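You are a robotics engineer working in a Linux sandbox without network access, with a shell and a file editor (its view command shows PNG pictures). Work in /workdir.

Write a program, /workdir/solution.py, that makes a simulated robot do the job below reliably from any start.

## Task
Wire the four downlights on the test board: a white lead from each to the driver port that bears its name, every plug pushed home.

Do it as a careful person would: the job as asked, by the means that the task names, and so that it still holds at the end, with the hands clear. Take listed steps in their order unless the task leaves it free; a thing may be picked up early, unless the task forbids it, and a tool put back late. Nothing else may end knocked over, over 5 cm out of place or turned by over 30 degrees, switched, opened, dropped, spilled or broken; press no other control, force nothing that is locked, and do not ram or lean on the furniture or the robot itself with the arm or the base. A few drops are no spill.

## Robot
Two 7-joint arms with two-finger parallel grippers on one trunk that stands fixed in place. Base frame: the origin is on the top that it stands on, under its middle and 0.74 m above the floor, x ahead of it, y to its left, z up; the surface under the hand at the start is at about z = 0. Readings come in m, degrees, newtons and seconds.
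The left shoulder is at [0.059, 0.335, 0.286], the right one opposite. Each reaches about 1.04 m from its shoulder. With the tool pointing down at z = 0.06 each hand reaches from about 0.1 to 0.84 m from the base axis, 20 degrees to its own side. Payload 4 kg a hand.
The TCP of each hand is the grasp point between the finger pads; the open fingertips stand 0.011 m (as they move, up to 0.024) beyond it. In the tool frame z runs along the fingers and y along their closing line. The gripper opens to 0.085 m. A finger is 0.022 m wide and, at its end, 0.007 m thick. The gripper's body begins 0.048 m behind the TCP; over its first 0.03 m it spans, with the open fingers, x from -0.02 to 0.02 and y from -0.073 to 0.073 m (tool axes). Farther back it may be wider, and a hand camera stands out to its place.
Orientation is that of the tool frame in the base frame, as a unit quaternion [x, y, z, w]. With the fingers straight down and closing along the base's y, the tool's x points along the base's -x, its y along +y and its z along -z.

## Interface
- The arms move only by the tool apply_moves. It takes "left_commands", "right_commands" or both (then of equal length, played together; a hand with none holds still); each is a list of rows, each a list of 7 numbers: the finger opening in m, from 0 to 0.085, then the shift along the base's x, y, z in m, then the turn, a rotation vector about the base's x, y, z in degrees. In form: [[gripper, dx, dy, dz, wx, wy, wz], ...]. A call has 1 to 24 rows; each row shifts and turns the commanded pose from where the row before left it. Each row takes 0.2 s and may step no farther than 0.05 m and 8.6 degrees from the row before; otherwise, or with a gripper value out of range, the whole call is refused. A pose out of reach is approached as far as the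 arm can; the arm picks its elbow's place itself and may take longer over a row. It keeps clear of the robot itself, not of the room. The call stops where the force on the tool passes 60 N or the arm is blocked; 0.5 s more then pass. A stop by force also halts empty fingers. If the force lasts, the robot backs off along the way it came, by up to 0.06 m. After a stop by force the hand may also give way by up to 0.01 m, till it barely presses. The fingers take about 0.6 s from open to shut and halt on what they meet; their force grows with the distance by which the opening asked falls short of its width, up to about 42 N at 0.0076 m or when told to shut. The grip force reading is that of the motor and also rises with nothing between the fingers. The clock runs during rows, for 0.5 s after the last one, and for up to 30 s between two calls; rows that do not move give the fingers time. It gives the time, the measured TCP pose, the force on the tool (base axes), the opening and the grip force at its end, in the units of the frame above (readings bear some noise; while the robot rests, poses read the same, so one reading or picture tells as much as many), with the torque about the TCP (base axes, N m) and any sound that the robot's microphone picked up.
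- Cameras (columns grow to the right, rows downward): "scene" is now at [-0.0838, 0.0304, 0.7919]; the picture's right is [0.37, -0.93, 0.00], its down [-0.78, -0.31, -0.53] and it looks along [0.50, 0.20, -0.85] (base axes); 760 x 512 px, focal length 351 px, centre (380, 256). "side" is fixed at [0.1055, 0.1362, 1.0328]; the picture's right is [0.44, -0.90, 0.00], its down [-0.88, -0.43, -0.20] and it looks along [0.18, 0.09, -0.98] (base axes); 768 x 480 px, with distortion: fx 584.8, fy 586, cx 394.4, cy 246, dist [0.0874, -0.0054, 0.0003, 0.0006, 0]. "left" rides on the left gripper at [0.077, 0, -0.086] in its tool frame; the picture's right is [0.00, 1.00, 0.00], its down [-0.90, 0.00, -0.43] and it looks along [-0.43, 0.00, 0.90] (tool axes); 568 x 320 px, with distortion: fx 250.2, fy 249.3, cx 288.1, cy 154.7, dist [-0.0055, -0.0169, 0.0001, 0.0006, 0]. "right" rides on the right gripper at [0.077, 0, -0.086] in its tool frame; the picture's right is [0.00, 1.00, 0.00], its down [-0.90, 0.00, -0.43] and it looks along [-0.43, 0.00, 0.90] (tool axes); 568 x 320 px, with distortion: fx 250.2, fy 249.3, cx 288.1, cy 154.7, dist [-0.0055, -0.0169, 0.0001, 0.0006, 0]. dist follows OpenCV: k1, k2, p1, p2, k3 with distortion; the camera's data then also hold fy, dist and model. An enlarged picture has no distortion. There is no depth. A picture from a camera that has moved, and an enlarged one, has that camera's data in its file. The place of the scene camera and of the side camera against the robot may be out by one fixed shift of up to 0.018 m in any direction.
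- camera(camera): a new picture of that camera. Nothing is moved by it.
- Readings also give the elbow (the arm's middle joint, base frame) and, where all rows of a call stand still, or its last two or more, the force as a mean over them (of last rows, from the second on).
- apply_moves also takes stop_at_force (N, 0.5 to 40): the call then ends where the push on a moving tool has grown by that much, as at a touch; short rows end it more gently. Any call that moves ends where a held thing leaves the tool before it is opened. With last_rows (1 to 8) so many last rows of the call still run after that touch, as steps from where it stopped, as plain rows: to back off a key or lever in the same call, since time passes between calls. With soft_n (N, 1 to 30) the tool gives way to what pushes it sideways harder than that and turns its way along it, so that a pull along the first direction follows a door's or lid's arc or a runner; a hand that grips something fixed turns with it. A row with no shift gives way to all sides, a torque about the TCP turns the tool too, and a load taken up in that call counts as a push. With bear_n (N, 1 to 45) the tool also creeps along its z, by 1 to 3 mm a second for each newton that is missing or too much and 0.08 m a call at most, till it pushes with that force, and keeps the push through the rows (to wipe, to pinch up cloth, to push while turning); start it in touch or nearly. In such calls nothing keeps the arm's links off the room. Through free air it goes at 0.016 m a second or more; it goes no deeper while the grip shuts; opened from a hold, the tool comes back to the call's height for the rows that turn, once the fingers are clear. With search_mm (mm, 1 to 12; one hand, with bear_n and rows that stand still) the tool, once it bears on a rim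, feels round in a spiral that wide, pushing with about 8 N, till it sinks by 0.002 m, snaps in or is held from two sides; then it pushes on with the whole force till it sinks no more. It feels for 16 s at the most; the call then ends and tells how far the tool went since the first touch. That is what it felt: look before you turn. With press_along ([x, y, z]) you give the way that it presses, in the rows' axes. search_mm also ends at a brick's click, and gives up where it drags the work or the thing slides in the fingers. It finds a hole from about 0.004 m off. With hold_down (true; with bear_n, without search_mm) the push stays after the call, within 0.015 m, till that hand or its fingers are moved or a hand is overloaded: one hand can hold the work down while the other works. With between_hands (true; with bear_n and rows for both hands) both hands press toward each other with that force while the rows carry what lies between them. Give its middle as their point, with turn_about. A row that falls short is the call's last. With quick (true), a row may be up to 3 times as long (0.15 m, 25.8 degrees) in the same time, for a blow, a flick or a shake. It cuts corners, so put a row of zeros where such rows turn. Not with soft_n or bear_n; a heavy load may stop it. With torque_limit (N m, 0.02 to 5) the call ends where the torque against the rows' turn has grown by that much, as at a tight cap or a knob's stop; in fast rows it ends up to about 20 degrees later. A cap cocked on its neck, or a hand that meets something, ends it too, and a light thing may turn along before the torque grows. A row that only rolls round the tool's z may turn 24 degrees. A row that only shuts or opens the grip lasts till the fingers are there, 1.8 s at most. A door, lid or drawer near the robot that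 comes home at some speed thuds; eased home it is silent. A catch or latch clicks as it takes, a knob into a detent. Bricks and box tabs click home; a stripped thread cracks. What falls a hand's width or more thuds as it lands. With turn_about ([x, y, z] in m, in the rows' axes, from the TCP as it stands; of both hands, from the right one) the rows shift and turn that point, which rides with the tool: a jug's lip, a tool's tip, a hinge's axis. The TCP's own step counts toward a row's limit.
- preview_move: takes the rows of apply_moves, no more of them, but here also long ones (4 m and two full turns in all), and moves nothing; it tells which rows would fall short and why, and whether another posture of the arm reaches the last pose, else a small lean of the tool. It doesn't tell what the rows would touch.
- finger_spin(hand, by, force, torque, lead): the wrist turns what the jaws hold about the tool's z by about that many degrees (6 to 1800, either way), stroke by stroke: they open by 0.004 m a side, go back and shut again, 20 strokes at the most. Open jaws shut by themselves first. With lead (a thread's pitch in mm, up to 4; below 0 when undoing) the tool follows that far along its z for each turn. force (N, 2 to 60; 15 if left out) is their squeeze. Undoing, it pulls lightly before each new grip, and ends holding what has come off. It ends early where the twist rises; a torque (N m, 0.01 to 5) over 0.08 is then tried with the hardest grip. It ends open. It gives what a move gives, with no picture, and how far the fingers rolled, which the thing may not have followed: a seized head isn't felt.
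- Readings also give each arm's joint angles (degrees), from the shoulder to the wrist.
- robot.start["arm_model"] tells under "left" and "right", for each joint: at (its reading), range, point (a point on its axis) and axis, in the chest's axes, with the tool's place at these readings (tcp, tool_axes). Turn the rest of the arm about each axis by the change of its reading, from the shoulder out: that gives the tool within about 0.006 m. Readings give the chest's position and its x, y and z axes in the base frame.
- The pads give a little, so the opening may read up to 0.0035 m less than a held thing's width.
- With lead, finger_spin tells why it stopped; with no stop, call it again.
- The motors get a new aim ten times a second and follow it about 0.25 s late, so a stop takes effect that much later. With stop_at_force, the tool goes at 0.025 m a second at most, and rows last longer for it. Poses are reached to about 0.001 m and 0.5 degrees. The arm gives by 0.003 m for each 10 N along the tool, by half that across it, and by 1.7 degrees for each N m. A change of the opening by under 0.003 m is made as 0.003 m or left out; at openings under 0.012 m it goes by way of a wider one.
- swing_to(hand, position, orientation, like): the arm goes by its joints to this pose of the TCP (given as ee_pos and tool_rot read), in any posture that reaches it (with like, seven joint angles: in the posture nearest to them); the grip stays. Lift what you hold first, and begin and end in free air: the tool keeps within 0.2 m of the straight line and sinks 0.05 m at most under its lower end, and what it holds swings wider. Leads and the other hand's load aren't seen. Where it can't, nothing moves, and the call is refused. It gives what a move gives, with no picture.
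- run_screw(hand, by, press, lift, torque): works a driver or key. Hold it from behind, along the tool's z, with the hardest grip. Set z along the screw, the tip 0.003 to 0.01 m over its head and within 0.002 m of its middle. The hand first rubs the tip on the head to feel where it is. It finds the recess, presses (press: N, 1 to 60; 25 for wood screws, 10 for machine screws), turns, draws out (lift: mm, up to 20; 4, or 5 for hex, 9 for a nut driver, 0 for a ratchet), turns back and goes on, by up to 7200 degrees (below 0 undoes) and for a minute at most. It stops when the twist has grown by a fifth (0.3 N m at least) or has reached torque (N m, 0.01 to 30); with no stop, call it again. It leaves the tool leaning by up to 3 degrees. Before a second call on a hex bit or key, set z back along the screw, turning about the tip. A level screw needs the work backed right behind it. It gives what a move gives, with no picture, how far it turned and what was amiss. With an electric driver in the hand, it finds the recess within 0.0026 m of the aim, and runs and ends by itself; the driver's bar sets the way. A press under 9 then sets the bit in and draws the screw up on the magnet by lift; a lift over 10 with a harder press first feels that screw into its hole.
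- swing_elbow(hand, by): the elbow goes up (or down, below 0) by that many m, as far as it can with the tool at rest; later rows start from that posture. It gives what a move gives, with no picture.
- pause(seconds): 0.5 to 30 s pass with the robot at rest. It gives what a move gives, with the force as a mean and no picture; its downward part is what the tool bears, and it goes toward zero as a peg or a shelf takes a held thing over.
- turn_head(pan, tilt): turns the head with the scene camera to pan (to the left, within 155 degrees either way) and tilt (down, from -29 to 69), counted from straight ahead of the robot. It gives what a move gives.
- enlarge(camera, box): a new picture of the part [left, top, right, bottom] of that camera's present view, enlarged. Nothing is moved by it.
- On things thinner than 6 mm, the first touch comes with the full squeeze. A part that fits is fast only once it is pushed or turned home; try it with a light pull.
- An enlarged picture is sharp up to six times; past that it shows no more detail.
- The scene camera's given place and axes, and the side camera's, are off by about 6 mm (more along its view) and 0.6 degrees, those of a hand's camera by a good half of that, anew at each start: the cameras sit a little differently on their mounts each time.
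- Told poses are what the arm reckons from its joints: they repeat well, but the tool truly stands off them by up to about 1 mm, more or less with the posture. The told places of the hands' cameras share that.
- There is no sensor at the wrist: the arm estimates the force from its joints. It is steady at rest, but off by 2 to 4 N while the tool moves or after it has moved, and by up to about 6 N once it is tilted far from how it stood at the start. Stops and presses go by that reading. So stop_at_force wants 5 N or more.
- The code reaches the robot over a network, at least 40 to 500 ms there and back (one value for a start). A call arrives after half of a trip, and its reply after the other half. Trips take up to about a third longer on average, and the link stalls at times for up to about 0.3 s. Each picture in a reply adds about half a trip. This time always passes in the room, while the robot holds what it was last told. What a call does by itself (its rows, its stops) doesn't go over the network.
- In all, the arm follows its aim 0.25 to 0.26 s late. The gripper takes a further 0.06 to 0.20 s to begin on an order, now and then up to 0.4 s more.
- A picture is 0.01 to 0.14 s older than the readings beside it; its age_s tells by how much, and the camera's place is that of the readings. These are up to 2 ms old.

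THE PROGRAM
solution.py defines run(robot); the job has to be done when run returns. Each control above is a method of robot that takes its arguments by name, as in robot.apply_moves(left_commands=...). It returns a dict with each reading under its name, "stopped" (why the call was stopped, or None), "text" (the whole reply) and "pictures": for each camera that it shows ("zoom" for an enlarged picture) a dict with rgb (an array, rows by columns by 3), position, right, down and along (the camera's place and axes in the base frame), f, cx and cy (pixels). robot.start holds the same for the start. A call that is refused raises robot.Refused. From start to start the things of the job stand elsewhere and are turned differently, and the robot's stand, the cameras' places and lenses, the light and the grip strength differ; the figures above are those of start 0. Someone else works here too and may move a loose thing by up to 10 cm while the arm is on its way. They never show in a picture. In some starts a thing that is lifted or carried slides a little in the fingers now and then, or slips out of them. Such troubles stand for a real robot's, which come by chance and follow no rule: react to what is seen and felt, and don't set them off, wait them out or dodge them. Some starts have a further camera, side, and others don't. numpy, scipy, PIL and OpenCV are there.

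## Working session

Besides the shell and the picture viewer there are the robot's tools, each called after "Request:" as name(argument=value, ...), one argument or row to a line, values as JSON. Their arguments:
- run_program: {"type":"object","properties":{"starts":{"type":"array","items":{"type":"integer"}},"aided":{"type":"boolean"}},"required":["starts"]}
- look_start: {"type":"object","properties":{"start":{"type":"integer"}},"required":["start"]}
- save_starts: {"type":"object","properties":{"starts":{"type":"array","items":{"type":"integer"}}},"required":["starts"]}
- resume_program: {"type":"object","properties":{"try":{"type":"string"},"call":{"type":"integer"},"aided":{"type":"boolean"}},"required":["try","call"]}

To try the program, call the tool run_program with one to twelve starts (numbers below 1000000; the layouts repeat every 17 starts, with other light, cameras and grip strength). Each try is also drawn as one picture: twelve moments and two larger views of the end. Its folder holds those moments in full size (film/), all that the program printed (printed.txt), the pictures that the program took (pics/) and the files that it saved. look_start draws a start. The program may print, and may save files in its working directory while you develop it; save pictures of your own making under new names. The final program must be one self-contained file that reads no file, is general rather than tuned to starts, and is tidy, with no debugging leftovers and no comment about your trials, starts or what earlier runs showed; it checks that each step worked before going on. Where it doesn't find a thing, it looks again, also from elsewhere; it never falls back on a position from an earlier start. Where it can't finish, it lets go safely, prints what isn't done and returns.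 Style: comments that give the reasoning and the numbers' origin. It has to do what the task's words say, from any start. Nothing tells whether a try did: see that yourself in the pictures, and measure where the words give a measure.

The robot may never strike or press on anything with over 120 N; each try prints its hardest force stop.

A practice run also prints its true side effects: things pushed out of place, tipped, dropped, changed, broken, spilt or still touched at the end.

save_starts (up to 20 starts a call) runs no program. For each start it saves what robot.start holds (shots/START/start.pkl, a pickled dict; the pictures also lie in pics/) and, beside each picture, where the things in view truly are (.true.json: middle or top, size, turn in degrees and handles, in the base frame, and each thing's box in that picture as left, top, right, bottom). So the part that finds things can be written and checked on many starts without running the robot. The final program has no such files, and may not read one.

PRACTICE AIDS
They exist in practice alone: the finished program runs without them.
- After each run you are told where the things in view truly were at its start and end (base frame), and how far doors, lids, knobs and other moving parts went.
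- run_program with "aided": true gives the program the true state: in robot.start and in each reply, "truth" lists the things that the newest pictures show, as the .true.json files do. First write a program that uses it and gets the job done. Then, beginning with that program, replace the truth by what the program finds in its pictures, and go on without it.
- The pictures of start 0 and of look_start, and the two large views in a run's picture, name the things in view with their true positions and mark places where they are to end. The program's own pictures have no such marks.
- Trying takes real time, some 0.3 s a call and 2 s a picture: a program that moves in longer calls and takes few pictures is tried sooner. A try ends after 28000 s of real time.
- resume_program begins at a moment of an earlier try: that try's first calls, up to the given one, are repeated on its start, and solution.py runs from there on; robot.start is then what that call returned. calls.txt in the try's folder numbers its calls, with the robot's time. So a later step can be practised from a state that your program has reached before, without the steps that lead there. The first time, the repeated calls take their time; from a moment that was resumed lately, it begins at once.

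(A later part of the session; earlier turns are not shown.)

```bash
cd /workdir && head -c 29000 src/h_job.py
```

```text
# ---------------------------------------------------------------------------------- the scene

class Scene:
    """What is known of the board and the leads, and the looking that keeps it up to date."""

    def __init__(self, arm):
        self.arm = arm
        self.board = self.board_surface = None
        self.mate = {}     # for each socket, the one with the same name
        self.seated = {}   # for each socket with a plug in it, that plug
        self.loose = []    # the other plugs
        self.lead_numbers = itertools.count()
        self.cords = np.zeros((0, 3))
        self.table = np.array([[0.10, -0.345], [0.16, 0.345]])  # where plugs may be laid (board frame)

    def find_board(self):
        holes = []
        # Sweep the left arm's part of the table; if need be, again from farther out.
        for x in (0.37, 0.45, 0.55):
            stops = [(np.array([x, y, TRAVEL_HEIGHT]), tool_axes(0, -10), [x - 0.13, y, 0.04])
                     for y in (0.62, 0.44, 0.26, 0.08, -0.10)]
            for view in self.arm.views(stops, 0.4):
                holes += find_holes(view)
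            rough = match_board(holes)
            if rough:
                return self.measure_board(rough)
        raise Failed("the board is not in sight")

    def measure_board(self, rough):
        """Views with the hand turned different ways tell the camera's place from the board's."""
        views = []
        for aside, steeper in ((0, 0), (0.04, 8), (-0.04, -8)):
            for y, yaw, pitch, distance in ((-0.23, 0, -15, 0.22), (0, -55, -5, 0.22), (0, 0, -30, 0.20),
                                            (0, 0, -5, 0.26), (0, 55, -5, 0.22), (0.23, 0, -15, 0.22)):
                point = rough.at + rough.axes @ [0.012, y + aside, 0.043]
                if self.arm.glide(view_pose(point, rough.yaw + yaw, pitch + steeper, 0.15, distance)):
                    views.append(self.arm.look(point, 0.24 + 2 * abs(aside)))
            try:
                self.board, self.arm.mount_error = calibrate(views, rough)
                ports = match_names(views, self.board)
            except Failed as failure:
                print(failure)
                continue
            self.mate = {**ports, **{port: light for light, port in ports.items()}}
            self.board_surface = self.board.surface()
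            return
        raise Failed("the board can't be read")

    def close_views(self, point, slants):
        """Two close views of a point, from sides at least 22 degrees apart.

        `slants` are the hand's pitch and the point's place in the picture for each of them.
        """
        poses, rays = [], []
        for yaw, (pitch, up) in itertools.product((0, 50, -50, 90, -90), slants):
            at, axes = view_pose(point, self.board.yaw + yaw, pitch, up, 0.3)
            ray = unit(point - at - axes @ CAMERA_AT)
            at = at + ray * (VIEW_HEIGHT - at[2]) / ray[2]
            if (len(poses) < 2 and self.arm.kinematics.within_span(at, axes)
                    and all(ray @ other < np.cos(np.radians(22)) for other in rays)):
                poses.append((at, axes))
                rays.append(ray)
        return self.arm.views([(*pose, point) for pose in reversed(poses)], 0.14)

    def inspect(self, point, others):
        """The plugs near a point, other than those given, each with the foreign cords about it."""
        views, found = self.close_views(point, ((-5, 0.4), (-15, 0.1))), []
        others = others + list(self.seated.values())
        while len(views) == 2 and (plug := find_plug(views, point, others + found)):
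            plug.cords = without_own_cord(cords_in(views[1], plug.at, (0.08, 0.1)), plug)
            found.append(plug)
        return found

    def refresh(self, plug):
        """Looks closely at a plug and its near neighbours before the fingers go between them."""
        for near in sorted(self.loose, key=lambda other: -apart(other, plug)):
            if apart(near, plug) < 0.045:
                found = self.inspect(near.at, [other for other in self.loose if other is not near])
                seen = [other for other in found if apart(other, near) < 0.01]
                if not seen:
                    raise Failed("a plug is no longer where it was")
                near.update(seen[0])

    def sweep(self, out, middle, stagger):
        """Pictures along the board. They are 0.5 wide and 0.16 apart, so each place is in three."""
        board, axes = self.board, tool_axes(self.board.yaw, -5)
        stops = [(board.place([out, y, TRAVEL_HEIGHT + 0.02]), axes, board.place([middle, y, 0]))
                 for y in np.arange(-0.40, 0.45, 0.16) + stagger]
        return self.arm.views(stops[::-1] if board.local(self.arm.aim[0])[1] > 0 else stops, 0.5)

    def survey(self):
        """Finds the loose plugs anew. Gives those that lie where none lay before."""
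        expected, before = 8 - len(self.seated), self.loose
        seated = [plug.at for plug in self.seated.values()]
        views, kept, found = [], [], []
        # The table before the board; while plugs are missing, also the board and what is behind it.
        for number, sweep in enumerate(((0.20, 0.13, 0), (0.11, 0.02, 0.08), (0.03, -0.07, 0.04))):
            if len(kept + found) >= expected:
                break
            views += self.sweep(*sweep)
            guesses = guess_plugs(views, self.board, seated)
            if number == 0:
                self.cords = np.vstack([cords_in(view, view.tool_at - 0.05 * X, (0.3, 0.17))
                                        for view in views])
                kept = [plug for plug in before if any(
                    np.linalg.norm((plug.at - guess) * [1, 1, 0.5]) < 0.005 for guess in guesses)]
            for guess in guesses + [plug.at for plug in before if plug not in kept]:
                # The last round also looks for a second plug beside each one found.
                explained = number < 2 and any(np.linalg.norm(plug.at - guess) < 0.009
                                               for plug in kept + found)
                if len(kept + found) < expected and not explained:
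                    found += self.inspect(guess, kept + found)
        moved = [plug for plug in found if all(apart(plug, old) > 0.012 for old in before)]
        complete = len(before) == len(kept + found) == expected
        for old, new in follow([plug for plug in before if plug not in kept], found):
            if complete or apart(old, new) < 0.12:
                new.lead, new.trouble = old.lead, old.trouble
        self.loose = kept + found
        if not before:
            # The table reaches at least as far as the leads lay on it at first.
            for plug in self.loose:
                x, y = self.board.local(plug.at)[:2]
                self.table = np.array([np.minimum(self.table[0], [9, y]), np.maximum(self.table[1], [x, y])])
        return moved

    def half_wired(self):
        """The sockets that still wait for the other end of a lead."""
        return [self.mate[socket] for socket in self.seated if self.mate[socket] not in self.seated]

    def other_end(self, plug):
        """The other plug of the same lead, if that is known."""
        return next((other for other in self.loose + list(self.seated.values())
                     if other is not plug and plug.lead is not None and other.lead == plug.lead), None)

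    def pair_up(self):
        """Numbers the leads whose ends are the same in every pairing that their length allows."""
        anchors = [self.seated[self.mate[socket]] for socket in self.half_wired()]
        plugs = self.loose + anchors
        # A plug that hasn't been found could belong to any other.
        missing = [None] * (8 - len(self.seated) - len(self.loose))

        def may_pair(a, b, by_number, straight):
            if a is None or b is None:
                return not (by_number and any(p and self.other_end(p) for p in (a, b)))
            if by_number and (self.other_end(a) or self.other_end(b)) and a.lead != b.lead:
                return False
            if b in anchors:
                # The cord leaves a seated plug upward, which takes at least 2 cm off its reach.
                return a not in anchors and apart(a, b) < LEAD_LENGTH - 0.02
            span = unit(a.at - b.at)
            lies_out = apart(a, b) > LEAD_LENGTH / 2 and min(a.pin @ span, -b.pin @ span) > 0
            known = by_number and self.other_end(a) is b
            return apart(a, b) < LEAD_LENGTH + 0.007 and (known or lies_out or not straight)

        # What was known before, and that leads aren't doubled back, is trusted while it fits.
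        for trust in ((True, True), (True, False), (False, True), (False, False)):
            ways = list(pairings(plugs + missing, lambda a, b: may_pair(a, b, *trust)))
            if ways:
                break
        for plug in self.loose:
            plug.lead = None
        for a, b in set.intersection(*ways) if ways else ():
            if b is not None:
                a.lead = b.lead = b.lead if b in anchors else next(self.lead_numbers)

    def home_pose(self, socket):
        """A plug that is home, square to the board as the hand sets it in."""
        return Plug(self.board.sockets[socket] + HALF_LENGTH * Z, self.board.axes @ turn(Y, 90))

    def gap_under(self, socket):
        """How far the plug in a socket stands short of home; None if no plug stands there."""
        home = self.home_pose(socket)
        views = self.close_views(home.at, ((-28, 0.1),))
        if not views:
            raise Failed("a socket can't be looked at")
        fits = [fit_plug(views, home.moved(np.array([-gap, 0, 0, roll, 0, 0])),
                         np.array([0.004, 0.0015, 0.0015, 0.3, 0.05, 0.05]))
                for gap in (0, 0.005) for roll in (0, 0.5, -0.5)]
        plug, share = max(fits, key=lambda fit: fit[1])
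        return plug.at[2] - home.at[2] if share > 0.5 else None

    def cords_at_arm(self):
        """Pieces of wired cord that lead away from within 2 cm of the arm's pedestal."""
        arm, foot = self.arm, self.arm.kinematics.shoulder * [1, 1, 0]
        point = foot + [0.07, 0, 0.14]
        slants = ((-60, -35), (-25, -25), (0, -55), (25, -25), (60, -35), (0, -15))
        views = arm.views([(*view_pose(point, *slant, 0.25, 0.28), point) for slant in slants], 0.38)
        outward = [turn(Z, yaw) @ turn(Y, pitch) @ X
                   for yaw in range(-84, 85, 6) for pitch in range(-42, 43, 6)]
        ring = [(turn(Z, around), z) for around in range(-76, 77, 2) for z in np.arange(0.04, 0.22, 0.0025)]
        return cord_pieces(views, np.array([foot + axes @ [PEDESTAL + 0.02, 0, z] for axes, z in ring]),
                           np.array([outward @ axes.T for axes, _ in ring]))

    def obstacles(self, but):
        """Points on the board, on the other plugs, and on the stiff cord over each seated plug."""
        clouds = [self.board_surface] + [plug.cloud() for plug in self.loose if plug is not but]
        for plug in self.seated.values():
            clouds += [plug.cloud(), plug.at + np.outer([0.03, 0.04, 0.05], Z)]
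        return np.vstack(clouds)


# ---------------------------------------------------------------------------------- the job

class Job:
    def __init__(self, robot):
        self.robot, self.arm = robot, Arm(robot)
        self.scene = Scene(self.arm)
        self.dice = np.random.default_rng(0)

    # ------------------------------------------------------------------ planning

    def reachable(self, at, axes):
        """Joint angles high over that pose from which the arm gets down to it, or None."""
        joints = self.arm.kinematics.solve(at, axes)
        for z in (at[2] + 0.07, VIEW_HEIGHT):
            if joints is not None:
                joints = self.arm.kinematics.solve(np.append(at[:2], z), axes, joints)
        return joints

    def plugging_grasp(self, plug, obstacles):
        """The grasp from which that plug can be pushed home, or None if there is no room for it."""
        for tilt in (PLUGGING_TILT, PLUGGING_TILT - 5):
            grasp = Grasp(tilt)
            at, axes = grasp.pose(plug)
            if (abs(plug.pin[2]) < 0.25 and self.arm.kinematics.within_span(at, axes)
                    and abs(wrap(bearing(plug.pin) - self.scene.board.yaw)) < 135
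                    and cord_room(at, axes, plug.cords) > 0.0005
                    and clearance(at, axes, STRADDLE, obstacles) > 0.002
                    and self.reachable(at, axes) is not None):
                return grasp
        return None

    def moving_grasps(self, plug, obstacles):
        """Grasps that will do to move the plug, the firmest and roomiest first."""
        rated = []
        for tilt, camera, lean, forward, lift in itertools.product(
                (0, 20, -20, 40, -40), (1, -1), (0, 8, -8, 16, -16), (0, 0.008, -0.008), (0.001, 0.005)):
            grasp = Grasp(tilt, camera, lean, forward, lift)
            at, axes = grasp.pose(plug)
            # At least half of the plug's side has to lie between the pads.
            bite = 2 * HALF_WIDTH - lift - 0.0175 * abs(np.tan(np.radians(lean)))
            if bite < HALF_WIDTH or axes[2, 2] > -0.6 or not self.arm.kinematics.within_span(at, axes):
                continue
            cost = (abs(tilt) / 40 + abs(lean) / 8 + abs(forward) / 0.008 + lift / 0.003
                    + 3 * (cord_room(at, axes, plug.cords) < 0.0005) + 2 * (camera < 0)
                    + abs(wrap(bearing(axes[:, 0]) - self.scene.board.yaw)) / 60)
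            # What has failed before shouldn't be tried in just the same way.
            rated.append((cost + min(plug.trouble, 3) * self.dice.random(), len(rated), grasp))
        for _, _, grasp in sorted(rated):
            pose = grasp.pose(plug)
            if clearance(*pose, STRADDLE, obstacles) > 0.001 and self.reachable(*pose) is not None:
                yield grasp

    def anchor(self, plug):
        """The seated end of a half-wired lead that this plug may belong to, or None."""
        scene = self.scene
        for other in (scene.seated[scene.mate[socket]] for socket in scene.half_wired()):
            if plug.lead == other.lead or plug.lead is None and apart(plug, other) < LEAD_LENGTH:
                return other
        return None

    def side_of(self, plug):
        """1 if the plug is its lead's left end, else -1."""
        board, other = self.scene.board, self.scene.other_end(plug)
        middle = board.local(other.at)[1] if other else 0
        return 1 if board.local(plug.at + 0.15 * plug.pin)[1] > middle else -1

    def clear_spot(self, plug, pull):
        """Where to lay the plug so that it can be plugged in, at least `pull` farther out; or None."""
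        scene, board = self.scene, self.scene.board
        side, anchor, obstacles = self.side_of(plug), self.anchor(plug), scene.obstacles(plug)
        clutter = np.vstack([without_own_cord(scene.cords, plug), obstacles[len(scene.board_surface):], 9 * X])
        clutter = cKDTree(clutter[:, :2])
        wish = board.local(plug.at)[:2] + [0, 1.3 * side * (pull or 0)]
        rated = []
        for x, y in itertools.product(*(np.arange(low, high + 0.001, 0.01) for low, high in scene.table.T)):
            spot = Plug.lying(board.place([x, y, HALF_WIDTH]), board.yaw + 90 * side)
            if pull and side * (y - board.local(plug.at)[1]) < pull:
                continue
            if anchor and apart(spot, anchor) > SLACK_REACH:
                continue
            room = clutter.query(spot.place(np.outer([-0.03, -0.015, 0, 0.02], X))[:, :2])[0].min()
            # Near its seated end, a cord comes down too steeply to let the plug lie flat.
            steep = max(SLACK_REACH - 0.06 - apart(spot, anchor), 0) if anchor else 0
            cost = np.linalg.norm([x, y] - wish) + 15 * max(0.024 - room, 0) + 2 * steep
            rated.append((cost, len(rated), spot))
        for _, _, spot in sorted(rated):
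            # Plugs roll and turn a little when let go, so a neighbouring pose must do as well.
            worse = Plug.lying(spot.at - 0.008 * board.axes[:, 0], board.yaw + 84 * side)
            if self.plugging_grasp(worse, obstacles) and self.plugging_grasp(spot, obstacles):
                return spot
        return None

    # ------------------------------------------------------------------ handling

    def between_fingers(self, plug, slides, turns):
        """Where a plug lies between the open fingers; the fit starts from those slides and turns."""
        view = self.arm.look(plug.at, 0.12)
        doubt = np.array([0.003, 0.002, 0.0003, 0.01, 0.02, 0.08])
        fits = [fit_plug([view], plug.moved(np.array([slide, 0, 0, 0, 0, np.radians(yaw)])), doubt, 0.0007)
                for slide in slides for yaw in turns]
        seen, share = max(fits, key=lambda fit: fit[1])
        if share < 0.45:
            raise Failed("the plug is no longer where it was")
        return seen

    def pick(self, plug, grasp):
        arm = self.arm
        at, axes = grasp.pose(plug)
        arm.swing(np.append(at[:2], VIEW_HEIGHT), axes, self.reachable(at, axes))
        arm.asked_opening = 0.034
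        if not arm.glide((at + 0.035 * Z, axes)):
            raise Failed("the hand was stopped over the plug")
        # A last look: someone may have moved the lead meanwhile.
        at, axes = grasp.pose(self.between_fingers(plug, [0], [0]))
        arm.asked_opening = STRADDLE
        arm.glide((at + 0.018 * Z, axes), stop_at_force=15)
        self.close_at(at, axes)

    def lean_over(self, plug, old, new):
        """Changes to another tilt. The fingers stay round the plug, so its cord can't turn it."""
        arm = self.arm
        arm.grip(STRADDLE - 0.004)
        grasps = [Grasp(tilt, lift=0.002) for tilt in np.linspace(old.tilt, new.tilt, 6)]
        for _ in range(3):
            if not arm.glide(*(grasp.pose(plug) for grasp in grasps), stop_at_force=15):
                raise Failed("the hand was stopped as it leant over")
            # The slack cord pushes the plug on, by up to 2 cm; the fingers follow it.
            seen = self.between_fingers(plug, np.arange(-0.01, 0.021, 0.005), (0, 10, -10))
            slide = (seen.at - plug.at) @ plug.pin
            plug.at, grasps = plug.at + slide * plug.pin, grasps[-1:]
            if abs(slide) < 0.003:
                return self.close_at(*new.pose(plug))
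        raise Failed("the plug doesn't lie still")

    def shove(self, plug):
        """Drags a plug that the fingers can't get round into the open, by pressing on its top."""
        arm, scene = self.arm, self.scene
        obstacles = scene.obstacles(plug)
        beside = cKDTree(obstacles[obstacles[:, 2] > plug.at[2] - 0.003, :2])
        cords = cKDTree(np.vstack([plug.cords, 9 * X])[:, :2])
        line = plug.place(np.outer([-0.018, -0.009, 0, 0.009, 0.018], X))

        def room(way):
            near, far = (beside.query((line + share * way)[:, :2])[0].min() for share in (0.3, 1))
            off_table = scene.board.local(plug.at + way)[0] > scene.table[1, 0]
            return (min(near, 0.012) + min(far, 0.025) + 0.3 * min(cords.query((plug.at + way)[:2])[0], 0.02)
                    - 0.02 * off_table + 0.002 * min(plug.trouble, 5) * self.dice.random())

        ways = [0.03 * turn(Z, bearing(plug.pin) + angle)[:, 0] for angle in range(-120, 121, 30)]
        tips = corners((-0.011, -0.007, fingertip(0)), (0.011, 0.007, fingertip(0)))
        for way, tilt, lean, camera in itertools.product(
                sorted(ways, key=room, reverse=True), (0, 20, -20, 35, -35), (0, 8, -8, 16, -16), (1, -1)):
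            axes = Grasp(tilt, camera, lean).pose(plug)[1]
            # The lowest face, edge or corner of the shut fingertips goes on the middle of the top.
            turned = tips @ axes.T
            at = plug.at + HALF_WIDTH * Z - turned[turned[:, 2] < turned[:, 2].min() + 0.001].mean(0)
            if (abs(wrap(bearing(axes[:, 0]) - scene.board.yaw)) < 135
                    and all(clearance(at + s * way, axes, 0, obstacles) > 0.0007 for s in (0, 0.5, 1))
                    and all(self.reachable(at + s * way, axes) is not None for s in (0, 1))):
                break
        else:
            raise Failed("there is no room to get at the plug")
        arm.swing(np.append(at[:2], VIEW_HEIGHT), axes, self.reachable(at, axes))
        arm.grip(0.0)
        arm.glide((at + 0.03 * Z, axes))
        arm.glide((at - 0.002 * Z, axes), pace=0.004, stop_at_force=6)
        arm.play([np.zeros(6)] * 2 + [np.r_[way / 10, 0, 0, 0]] * 10, bear_n=8, press_along=[0, 0, -1])
        arm.shift(0.03 * Z)
        plug.at = plug.at + way

    def close_at(self, at, axes):
        arm = self.arm
        if not arm.glide((at, axes), pace=0.005, stop_at_force=12) and arm.pose[0][2] > at[2] + 0.003:
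            raise Failed("the fingers came down on something")
        arm.grip(0.0)
        if not self.holding():
            raise Failed(f"the fingers shut to {arm.opening:.4f}, not to the plug's width")

    def holding(self):
        """The pads give, so the 13 mm body reads a little under that."""
        return 0.0105 < self.arm.opening < 0.0148

    def carry(self, plug, held, *poses):
        """Moves the held plug, and stops if its cord catches on something."""
        arrived = self.arm.glide(*poses, pace=0.02, stop_at_force=15)
        at, axes = self.arm.pose
        plug.at, plug.axes = at + axes @ held.at, axes @ held.axes
        if not self.holding():
            raise Failed("the plug slipped out of the fingers")
        if not arrived:
            raise Failed("the hand was stopped with the plug in it")

    def set_down(self, plug, held, at, axes):
        self.carry(plug, held, (at + 0.012 * Z, axes))
        self.arm.glide((at + 0.0005 * Z, axes), pace=0.005, stop_at_force=10)
        plug.at = self.arm.pose[0] + axes @ held.at

    def let_go(self):
        """Opens the fingers only a little, so that they push nothing, and draws them back."""
        arm = self.arm
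        if arm.aim[0][2] < VIEW_HEIGHT - 0.01 or arm.asked_opening == 0:
            arm.grip(STRADDLE + 0.004)
            arm.shift(-0.04 * arm.aim[1][:, 2], pace=0.015)
        arm.rise()

    def move_plug(self, plug, spot):
        """Lays the plug in that spot, and gives the grasp by which it is still held.

        A plug that can't be grasped is shoved instead, and None is given.
        """
        scene = self.scene
        obstacles = scene.obstacles(plug)
        for grasp in itertools.islice(self.moving_grasps(plug, obstacles), 30):
            at, axes = grasp.pose(spot, lean=0)
            if clearance(at, axes, STRADDLE, obstacles) > 0.001 and self.reachable(at, axes) is not None:
                break
        else:
            return self.shove(plug)
        self.pick(plug, grasp)
        # Just over the other plugs, or over the seated ones if it starts on the board.
        rise = max(0.11 - plug.at[2], 0) if scene.board.height(plug.at) else 0.022
        start, start_axes = self.arm.aim
        lifted, over = start + rise * Z, np.append(at[:2], max(start[2] + rise, at[2] + 0.022))
        # The wrist can't turn all the way round, so the camera passes on the side away from the arm.
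        yaws = [wrap(bearing(frame[:, 1]) + 90 - scene.board.yaw) for frame in (start_axes, axes)]
        halfway = ((lifted + over) / 2, turn(Z, (yaws[1] - yaws[0]) / 2) @ start_axes)
        self.carry(plug, grasp.held(), (lifted, start_axes), halfway, (over, axes))
        self.set_down(plug, grasp.held(), at, axes)
        plug.update(spot)
        return grasp

    def in_hand(self, held):
        """Looks at the plug between the fingers, where it may have slid. Gives it in the tool frame."""
        at, axes = self.arm.pose
        view = self.arm.look(at + axes @ held.at, 0.12)
        guess = Plug(view.tool_at + view.tool_axes @ held.at, view.tool_axes @ held.axes)
        fits = [fit_plug([view], Plug(guess.at + slide * guess.pin, guess.axes),
                         np.array([0.003, 0.0007, 0.001, 0.005, 0.03, 0.01]), 0.0007)
                for slide in (0, 0.005, -0.005)]
        seen, share = max(fits, key=lambda fit: fit[1])
        if share < 0.3:
            return held
        return Plug((seen.at - view.tool_at) @ view.tool_axes, view.tool_axes.T @ seen.axes)

    def push(self, **options):
        """Presses straight down with up to 45 N. Tells whether the plug snapped home."""
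        self.arm.play([np.zeros(6)] * 5, bear_n=45, press_along=[0, 0, -1], **options)
        return "snap" in self.arm.reading["text"]

    def insert(self, plug, held, socket):
        """Sets the held plug's pin into the socket under it, and pushes."""
        arm, board = self.arm, self.scene.board
        axes = arm.aim[1]
        # The camera can't see well how far off the pin is, so further tries go nearer and farther.
        for out in (0, 0.005, -0.005):
            held = self.in_hand(held)
            at = board.sockets[socket] + out * board.axes[:, 0] - axes @ held.place(PIN_TIP * X)
            arm.glide((at + 0.010 * Z, axes), (at + 0.003 * Z, axes), pace=0.005, stop_at_force=10)
            snapped = self.push(search_mm=5)
            if not self.holding():
                return
            tip = arm.pose[0] + axes @ self.in_hand(held).place(PIN_TIP * X)
            if snapped or tip[2] < board.sockets[socket][2] - 0.004:
                # A search may end with the pin half in, or at the snap just short of home.
                self.push()
                return
            self.carry(plug, held, (at + 0.012 * Z, axes))
        raise Failed("the pin didn't find the socket")

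    def plug_in(self, plug, grasp, socket):
        """Takes the held plug to a socket and pushes it in; if it won't go in, lays it back."""
        arm, scene, board = self.arm, self.scene, self.scene.board
        held, (start, start_axes) = grasp.held(), arm.aim
        axes = tool_axes(board.yaw, grasp.tilt - 90)
        at = board.sockets[socket] - axes @ held.place(PIN_TIP * X)
        # The hand first comes upright and then turns, all before the board and high enough to pass
        # the seated plugs. Heading for the socket from the outset keeps the cord slack.
        front = np.append((at + 0.10 * board.axes[:, 0])[:2], 0.15)
        upright = (np.append((0.7 * start + 0.3 * front)[:2], 0.11), tool_axes(bearing(plug.pin), -5))
        way = [(start + 0.03 * Z, start_axes), upright, (front, axes), (at + 0.06 * Z, axes)]
        try:
            self.carry(plug, held, *way, (at + 0.012 * Z, axes))
            self.insert(plug, held, socket)
        except Failed:
            arm.grip(0.0)
            if self.holding():
                reached = np.argmin([np.linalg.norm(place - arm.aim[0]) for place, _ in way])
                self.carry(plug, held, *way[reached::-1])
                self.set_down(plug, held, start, start_axes)
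            raise
        self.let_go()
        scene.loose.remove(plug)
        plug.update(scene.home_pose(socket))
        scene.seated[socket] = plug
        # In doubt, a plug is pressed once more.
        self.secure(socket, HOME_GAP - 0.0004)

    def secure(self, socket, tolerance=HOME_GAP):
        """Gets the plug in a socket home if it stands short. Tells whether it was home already."""
        arm, scene = self.arm, self.scene
        # This grasp keeps the fingertips 1 cm over the socket, clear of cords that lie beside it.
        held = Grasp(PLUGGING_TILT, forward=-0.004, lift=-0.008).held()
        axes = tool_axes(scene.board.yaw, PLUGGING_TILT - 90)
        for tries in range(8):
            gap = scene.gap_under(socket)
            if gap is None:
                scene.loose.append(scene.seated.pop(socket))
                raise Failed("the plug doesn't stand in its socket")
            if gap < (HOME_GAP if tries else tolerance):
                return tries == 0
            at = scene.home_pose(socket).at + gap * Z - axes @ held.at
            back = at - 0.05 * axes[:, 2]
            arm.asked_opening = STRADDLE + 0.004
            arm.glide((np.append(back[:2], VIEW_HEIGHT), axes), (back, axes))
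            if arm.glide((at, axes), pace=0.01, stop_at_force=12):
                arm.grip(0.0)
                if self.holding() and tries % 2:
                    self.reseat(socket, held)
                elif self.holding():
                    self.push()
            self.let_go()
        raise Failed("a plug won't go home")

    def reseat(self, socket, held):
        """Pulls the held plug out and puts it in anew, as a cord has been caught under its edge.

        A cord keeps some of each bend, so after a wide detour it lies another way.
        """
        arm, board, plug = self.arm, self.scene.board, self.scene.seated[socket]
        at, axes = arm.aim
        arm.shift(0.025 * Z, pace=0.004)
        side = 1 if SOCKETS[self.scene.mate[sock
```

```bash
cd /workdir && tail -c +29001 src/h_job.py
```

```text
et], 1] > SOCKETS[socket, 1] else -1
        out, aside = self.dice.uniform(0, 0.08), self.dice.uniform(0.03, 0.10)
        detour = [(0, 0, 0.07), (out, side * aside, 0.15), (0, 0, 0.07), (0, 0, 0.022)]
        try:
            self.carry(plug, held, *((at + board.axes @ step, axes) for step in detour))
            self.insert(plug, held, socket)
        finally:
            plug.update(self.scene.home_pose(socket))

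    # ------------------------------------------------------------------ the leads

    def light_for(self, middle):
        """The light for a lead whose middle is at that y, and how far aside its sockets' middle is.

        The inner lights go first, as the cords of the outer ones pass over their sockets.
        """
        y, scene = SOCKETS[:, 1], self.scene
        aside = {k: abs((y[k] + y[scene.mate[k]]) / 2 - middle) for k in LIGHTS}
        light = min(LIGHTS, key=lambda k: (k in scene.seated or scene.mate[k] in scene.seated,
                                           abs(y[k]), aside[k]))
        return light, aside[light]

    def middle_of(self, plug):
        """The middle of the plug's lead, in the board's frame."""
        board, other = self.scene.board, self.scene.other_end(plug)
        if other:
            return board.local((plug.at + other.at) / 2)
        return board.local(plug.at) - self.side_of(plug) * LEAD_LENGTH / 2 * Y

    def precedence(self, plug):
        """Leads next to the board go first, so that no wired cord is laid across a loose one."""
        x, y, _ = self.middle_of(plug)
        trouble = sum(end.trouble for end in (plug, self.scene.other_end(plug)) if end)
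        return x + 0.3 * self.light_for(y)[1] + 0.02 * trouble

    def tug(self):
        """Pulls a plug of an unknown lead outward. The plug that follows is its other end."""
        scene = self.scene
        unknown = sorted((plug for plug in scene.loose if plug.lead is None), key=self.precedence)
        # Where there is no room for a long pull, any move may let the distances tell.
        for pull, plug in itertools.product((TUG, TUG / 2, None), unknown):
            if spot := self.clear_spot(plug, pull):
                break
        else:
            raise Failed("the ends of a lead can't be made out")
        plug.trouble += 1
        scene.refresh(plug)
        self.move_plug(plug, spot)
        self.let_go()
        moved = scene.survey()
        pulled = [other for other in scene.loose if apart(other, spot) < 0.025]
        # A lead that is dragged lies taut. Others that it took along are unlikely to end so.
        followers = [other for other in moved
                     if pulled and -0.025 < apart(other, pulled[0]) - LEAD_LENGTH < 0.007]
        if len(pulled) == len(followers) == 1:
            pulled[0].lead = followers[0].lead = next(scene.lead_numbers)
            pulled[0].trouble = 0

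    def next_plug(self):
        """The plug to put in next and its socket; no plug if a lead has to be made out first."""
        scene = self.scene
        for socket in scene.half_wired():
            plug = scene.other_end(scene.seated[scene.mate[socket]])
            if plug or len(scene.loose) + len(scene.seated) == 8:
                return plug, socket
        known = [plug for plug in scene.loose if plug.lead is not None]
        if not known:
            return None, None
        # A lead that is yet to be made out may wait a little.
        plug = min(scene.loose, key=lambda end: self.precedence(end) + 0.03 * (end not in known))
        if plug not in known:
            return None, None
        ends = sorted((plug, scene.other_end(plug)), key=self.side_of)
        light, _ = self.light_for(self.middle_of(plug)[1])
        sockets = sorted((light, scene.mate[light]), key=lambda k: SOCKETS[k, 1])
        # A slack cord is stiff enough to push or flip its free end, so the end that leaves the
        # lead more stretched goes first.
        first = max((0, 1), key=lambda k: apart(ends[1 - k], scene.home_pose(sockets[k])))
        return ends[first], sockets[first]

    def take(self, plug):
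        """Takes the plug in the grasp for plugging in. Gives that, or None if it was only moved."""
        scene = self.scene
        obstacles = scene.obstacles(plug)
        # What has failed isn't simply repeated: the plug is laid out afresh, or shoved elsewhere.
        if plug.trouble % 4 == 0:
            return self.shove(plug)
        if grasp := plug.trouble % 2 and self.plugging_grasp(plug, obstacles):
            self.pick(plug, grasp)
            return grasp
        old = self.move_aside(plug)
        if grasp := old and old.camera > 0 and self.plugging_grasp(plug, obstacles):
            self.lean_over(plug, old, grasp)
        return grasp

    def move_aside(self, plug):
        spot = self.clear_spot(plug, pull=None)
        if spot is None:
            raise Failed("there is no clear spot for the plug")
        return self.move_plug(plug, spot)

    def step(self):
        """Does the next thing that is needed toward wiring the leads."""
        scene = self.scene
        scene.pair_up()
        on_board = [plug for plug in scene.loose if scene.board.height(plug.at) and plug.trouble < 2]
        plug, socket = (on_board[0], None) if on_board else self.next_plug()
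        if plug is None:
            return self.tug()
        plug.trouble += 1
        scene.refresh(plug)
        if socket is None:
            self.move_aside(plug)
        elif grasp := self.take(plug):
            self.plug_in(plug, grasp, socket)

    def ways_forward(self, point, along):
        """Ways to take a wired cord at that point and tip its arch over to the front."""
        board = self.scene.board
        foot = self.arm.kinematics.shoulder * [1, 1, 0]
        pedestal = [foot + turn(Z, a) @ [PEDESTAL, 0, z] for a in range(-120, 121, 10) for z in np.arange(0, 0.3, 0.01)]
        obstacles = np.vstack([self.scene.obstacles(None), pedestal])
        # Turning about the line of the plugs' tails pulls on none of them.
        hinge = board.place([0.008, 0, 0.085])
        back, _, up = (point - hinge) @ board.axes
        first = np.degrees(np.arctan2(back, up))
        for lean, side, flip in itertools.product((35, 45, 55), (0, -25, 25, -50, 50, -75, 75), (1, -1)):
            fingers, way = tool_axes(side, -lean)[:, 2], []
            for angle in [*np.linspace(first, 55, 7), 78, 100]:
                swung, share = turn(board.axes[:, 1], angle - first), min((angle - first) / (55 - first), 1)
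                z = unit((1 - share) * fingers + share * tool_axes(board.yaw, -55)[:, 2])
                y = flip * unit(np.cross(z, swung @ along))
                way.append((hinge + swung @ (point - hinge), np.stack([np.cross(y, z), y, z], 1)))
            at, axes = way[0]
            if (abs(fingers @ along) < 0.6 and axes[:, 0] @ (X + Z) > -0.3
                    and clearance(at, axes, 0.03, obstacles) > 0.012):
                way.insert(0, (at - 0.07 * fingers, axes))
                postures = [self.arm.kinematics.solve(*way[0])]
                for pose in way[1:]:
                    if postures[-1] is not None:
                        postures.append(self.arm.kinematics.solve(*pose, postures[-1]))
                if postures[-1] is not None:
                    yield way

    def free_arm(self):
        """A cord's arch may have fallen back against the arm. Tells whether none lies there."""
        arm = self.arm
        pieces = self.scene.cords_at_arm()
        for (start, heading), out in itertools.product(pieces, (0.03, 0.05)):
            for before, onto, *swung in self.ways_forward(start + out * heading, heading):
                arm.swing(before[0] + 0.07 * Z, before[1])
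                arm.asked_opening = 0.03
                if arm.glide(before) and arm.glide(onto, pace=0.01, stop_at_force=10):
                    arm.grip(0.0)
                    # The cord springs back part of the way, so it is bent well over and held there.
                    if arm.glide(*swung, pace=0.02, stop_at_force=8):
                        self.robot.pause(seconds=5)
                        arm.glide(swung[-2], swung[-3], stop_at_force=8)
                    arm.grip(0.03)
                    arm.shift(-0.03 * arm.aim[1][:, 2], pace=0.01, stop_at_force=8)
                self.let_go()
                return False
        return not pieces

    def park_right_arm(self):
        """Back in front of its own shoulder, high over the table."""
        way = np.array([0.40, -0.45, 0.35]) - self.robot.start["right_ee_pos"]
        count = int(np.linalg.norm(way) / 0.04) + 1
        self.robot.apply_moves(right_commands=[[WIDE_OPEN, *(way / count).tolist(), 0, 0, 0]] * count)

    def run(self):
        scene = self.scene
        self.park_right_arm()
        scene.find_board()
        tidyings = 0
        # Four leads take 9 to 16 steps when nothing goes wrong.
        for _ in range(50):
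            try:
                self.let_go()
                scene.survey()
                if len(scene.seated) < 8:
                    self.step()
                elif tidyings < 6 and not self.free_arm():
                    tidyings += 1
                elif all([self.secure(socket) for socket in range(8)]):
                    return
            except Failed as failure:
                print(failure)
        raise Failed("too many steps have failed")


def run(robot):
    job = Job(robot)
    try:
        job.run()
        print("All four lights are wired.")
    except (Failed, robot.Refused) as failure:
        print(f"Not finished: {failure}. {len(job.scene.seated)} of 8 plugs are in.")
    job.let_go()
```

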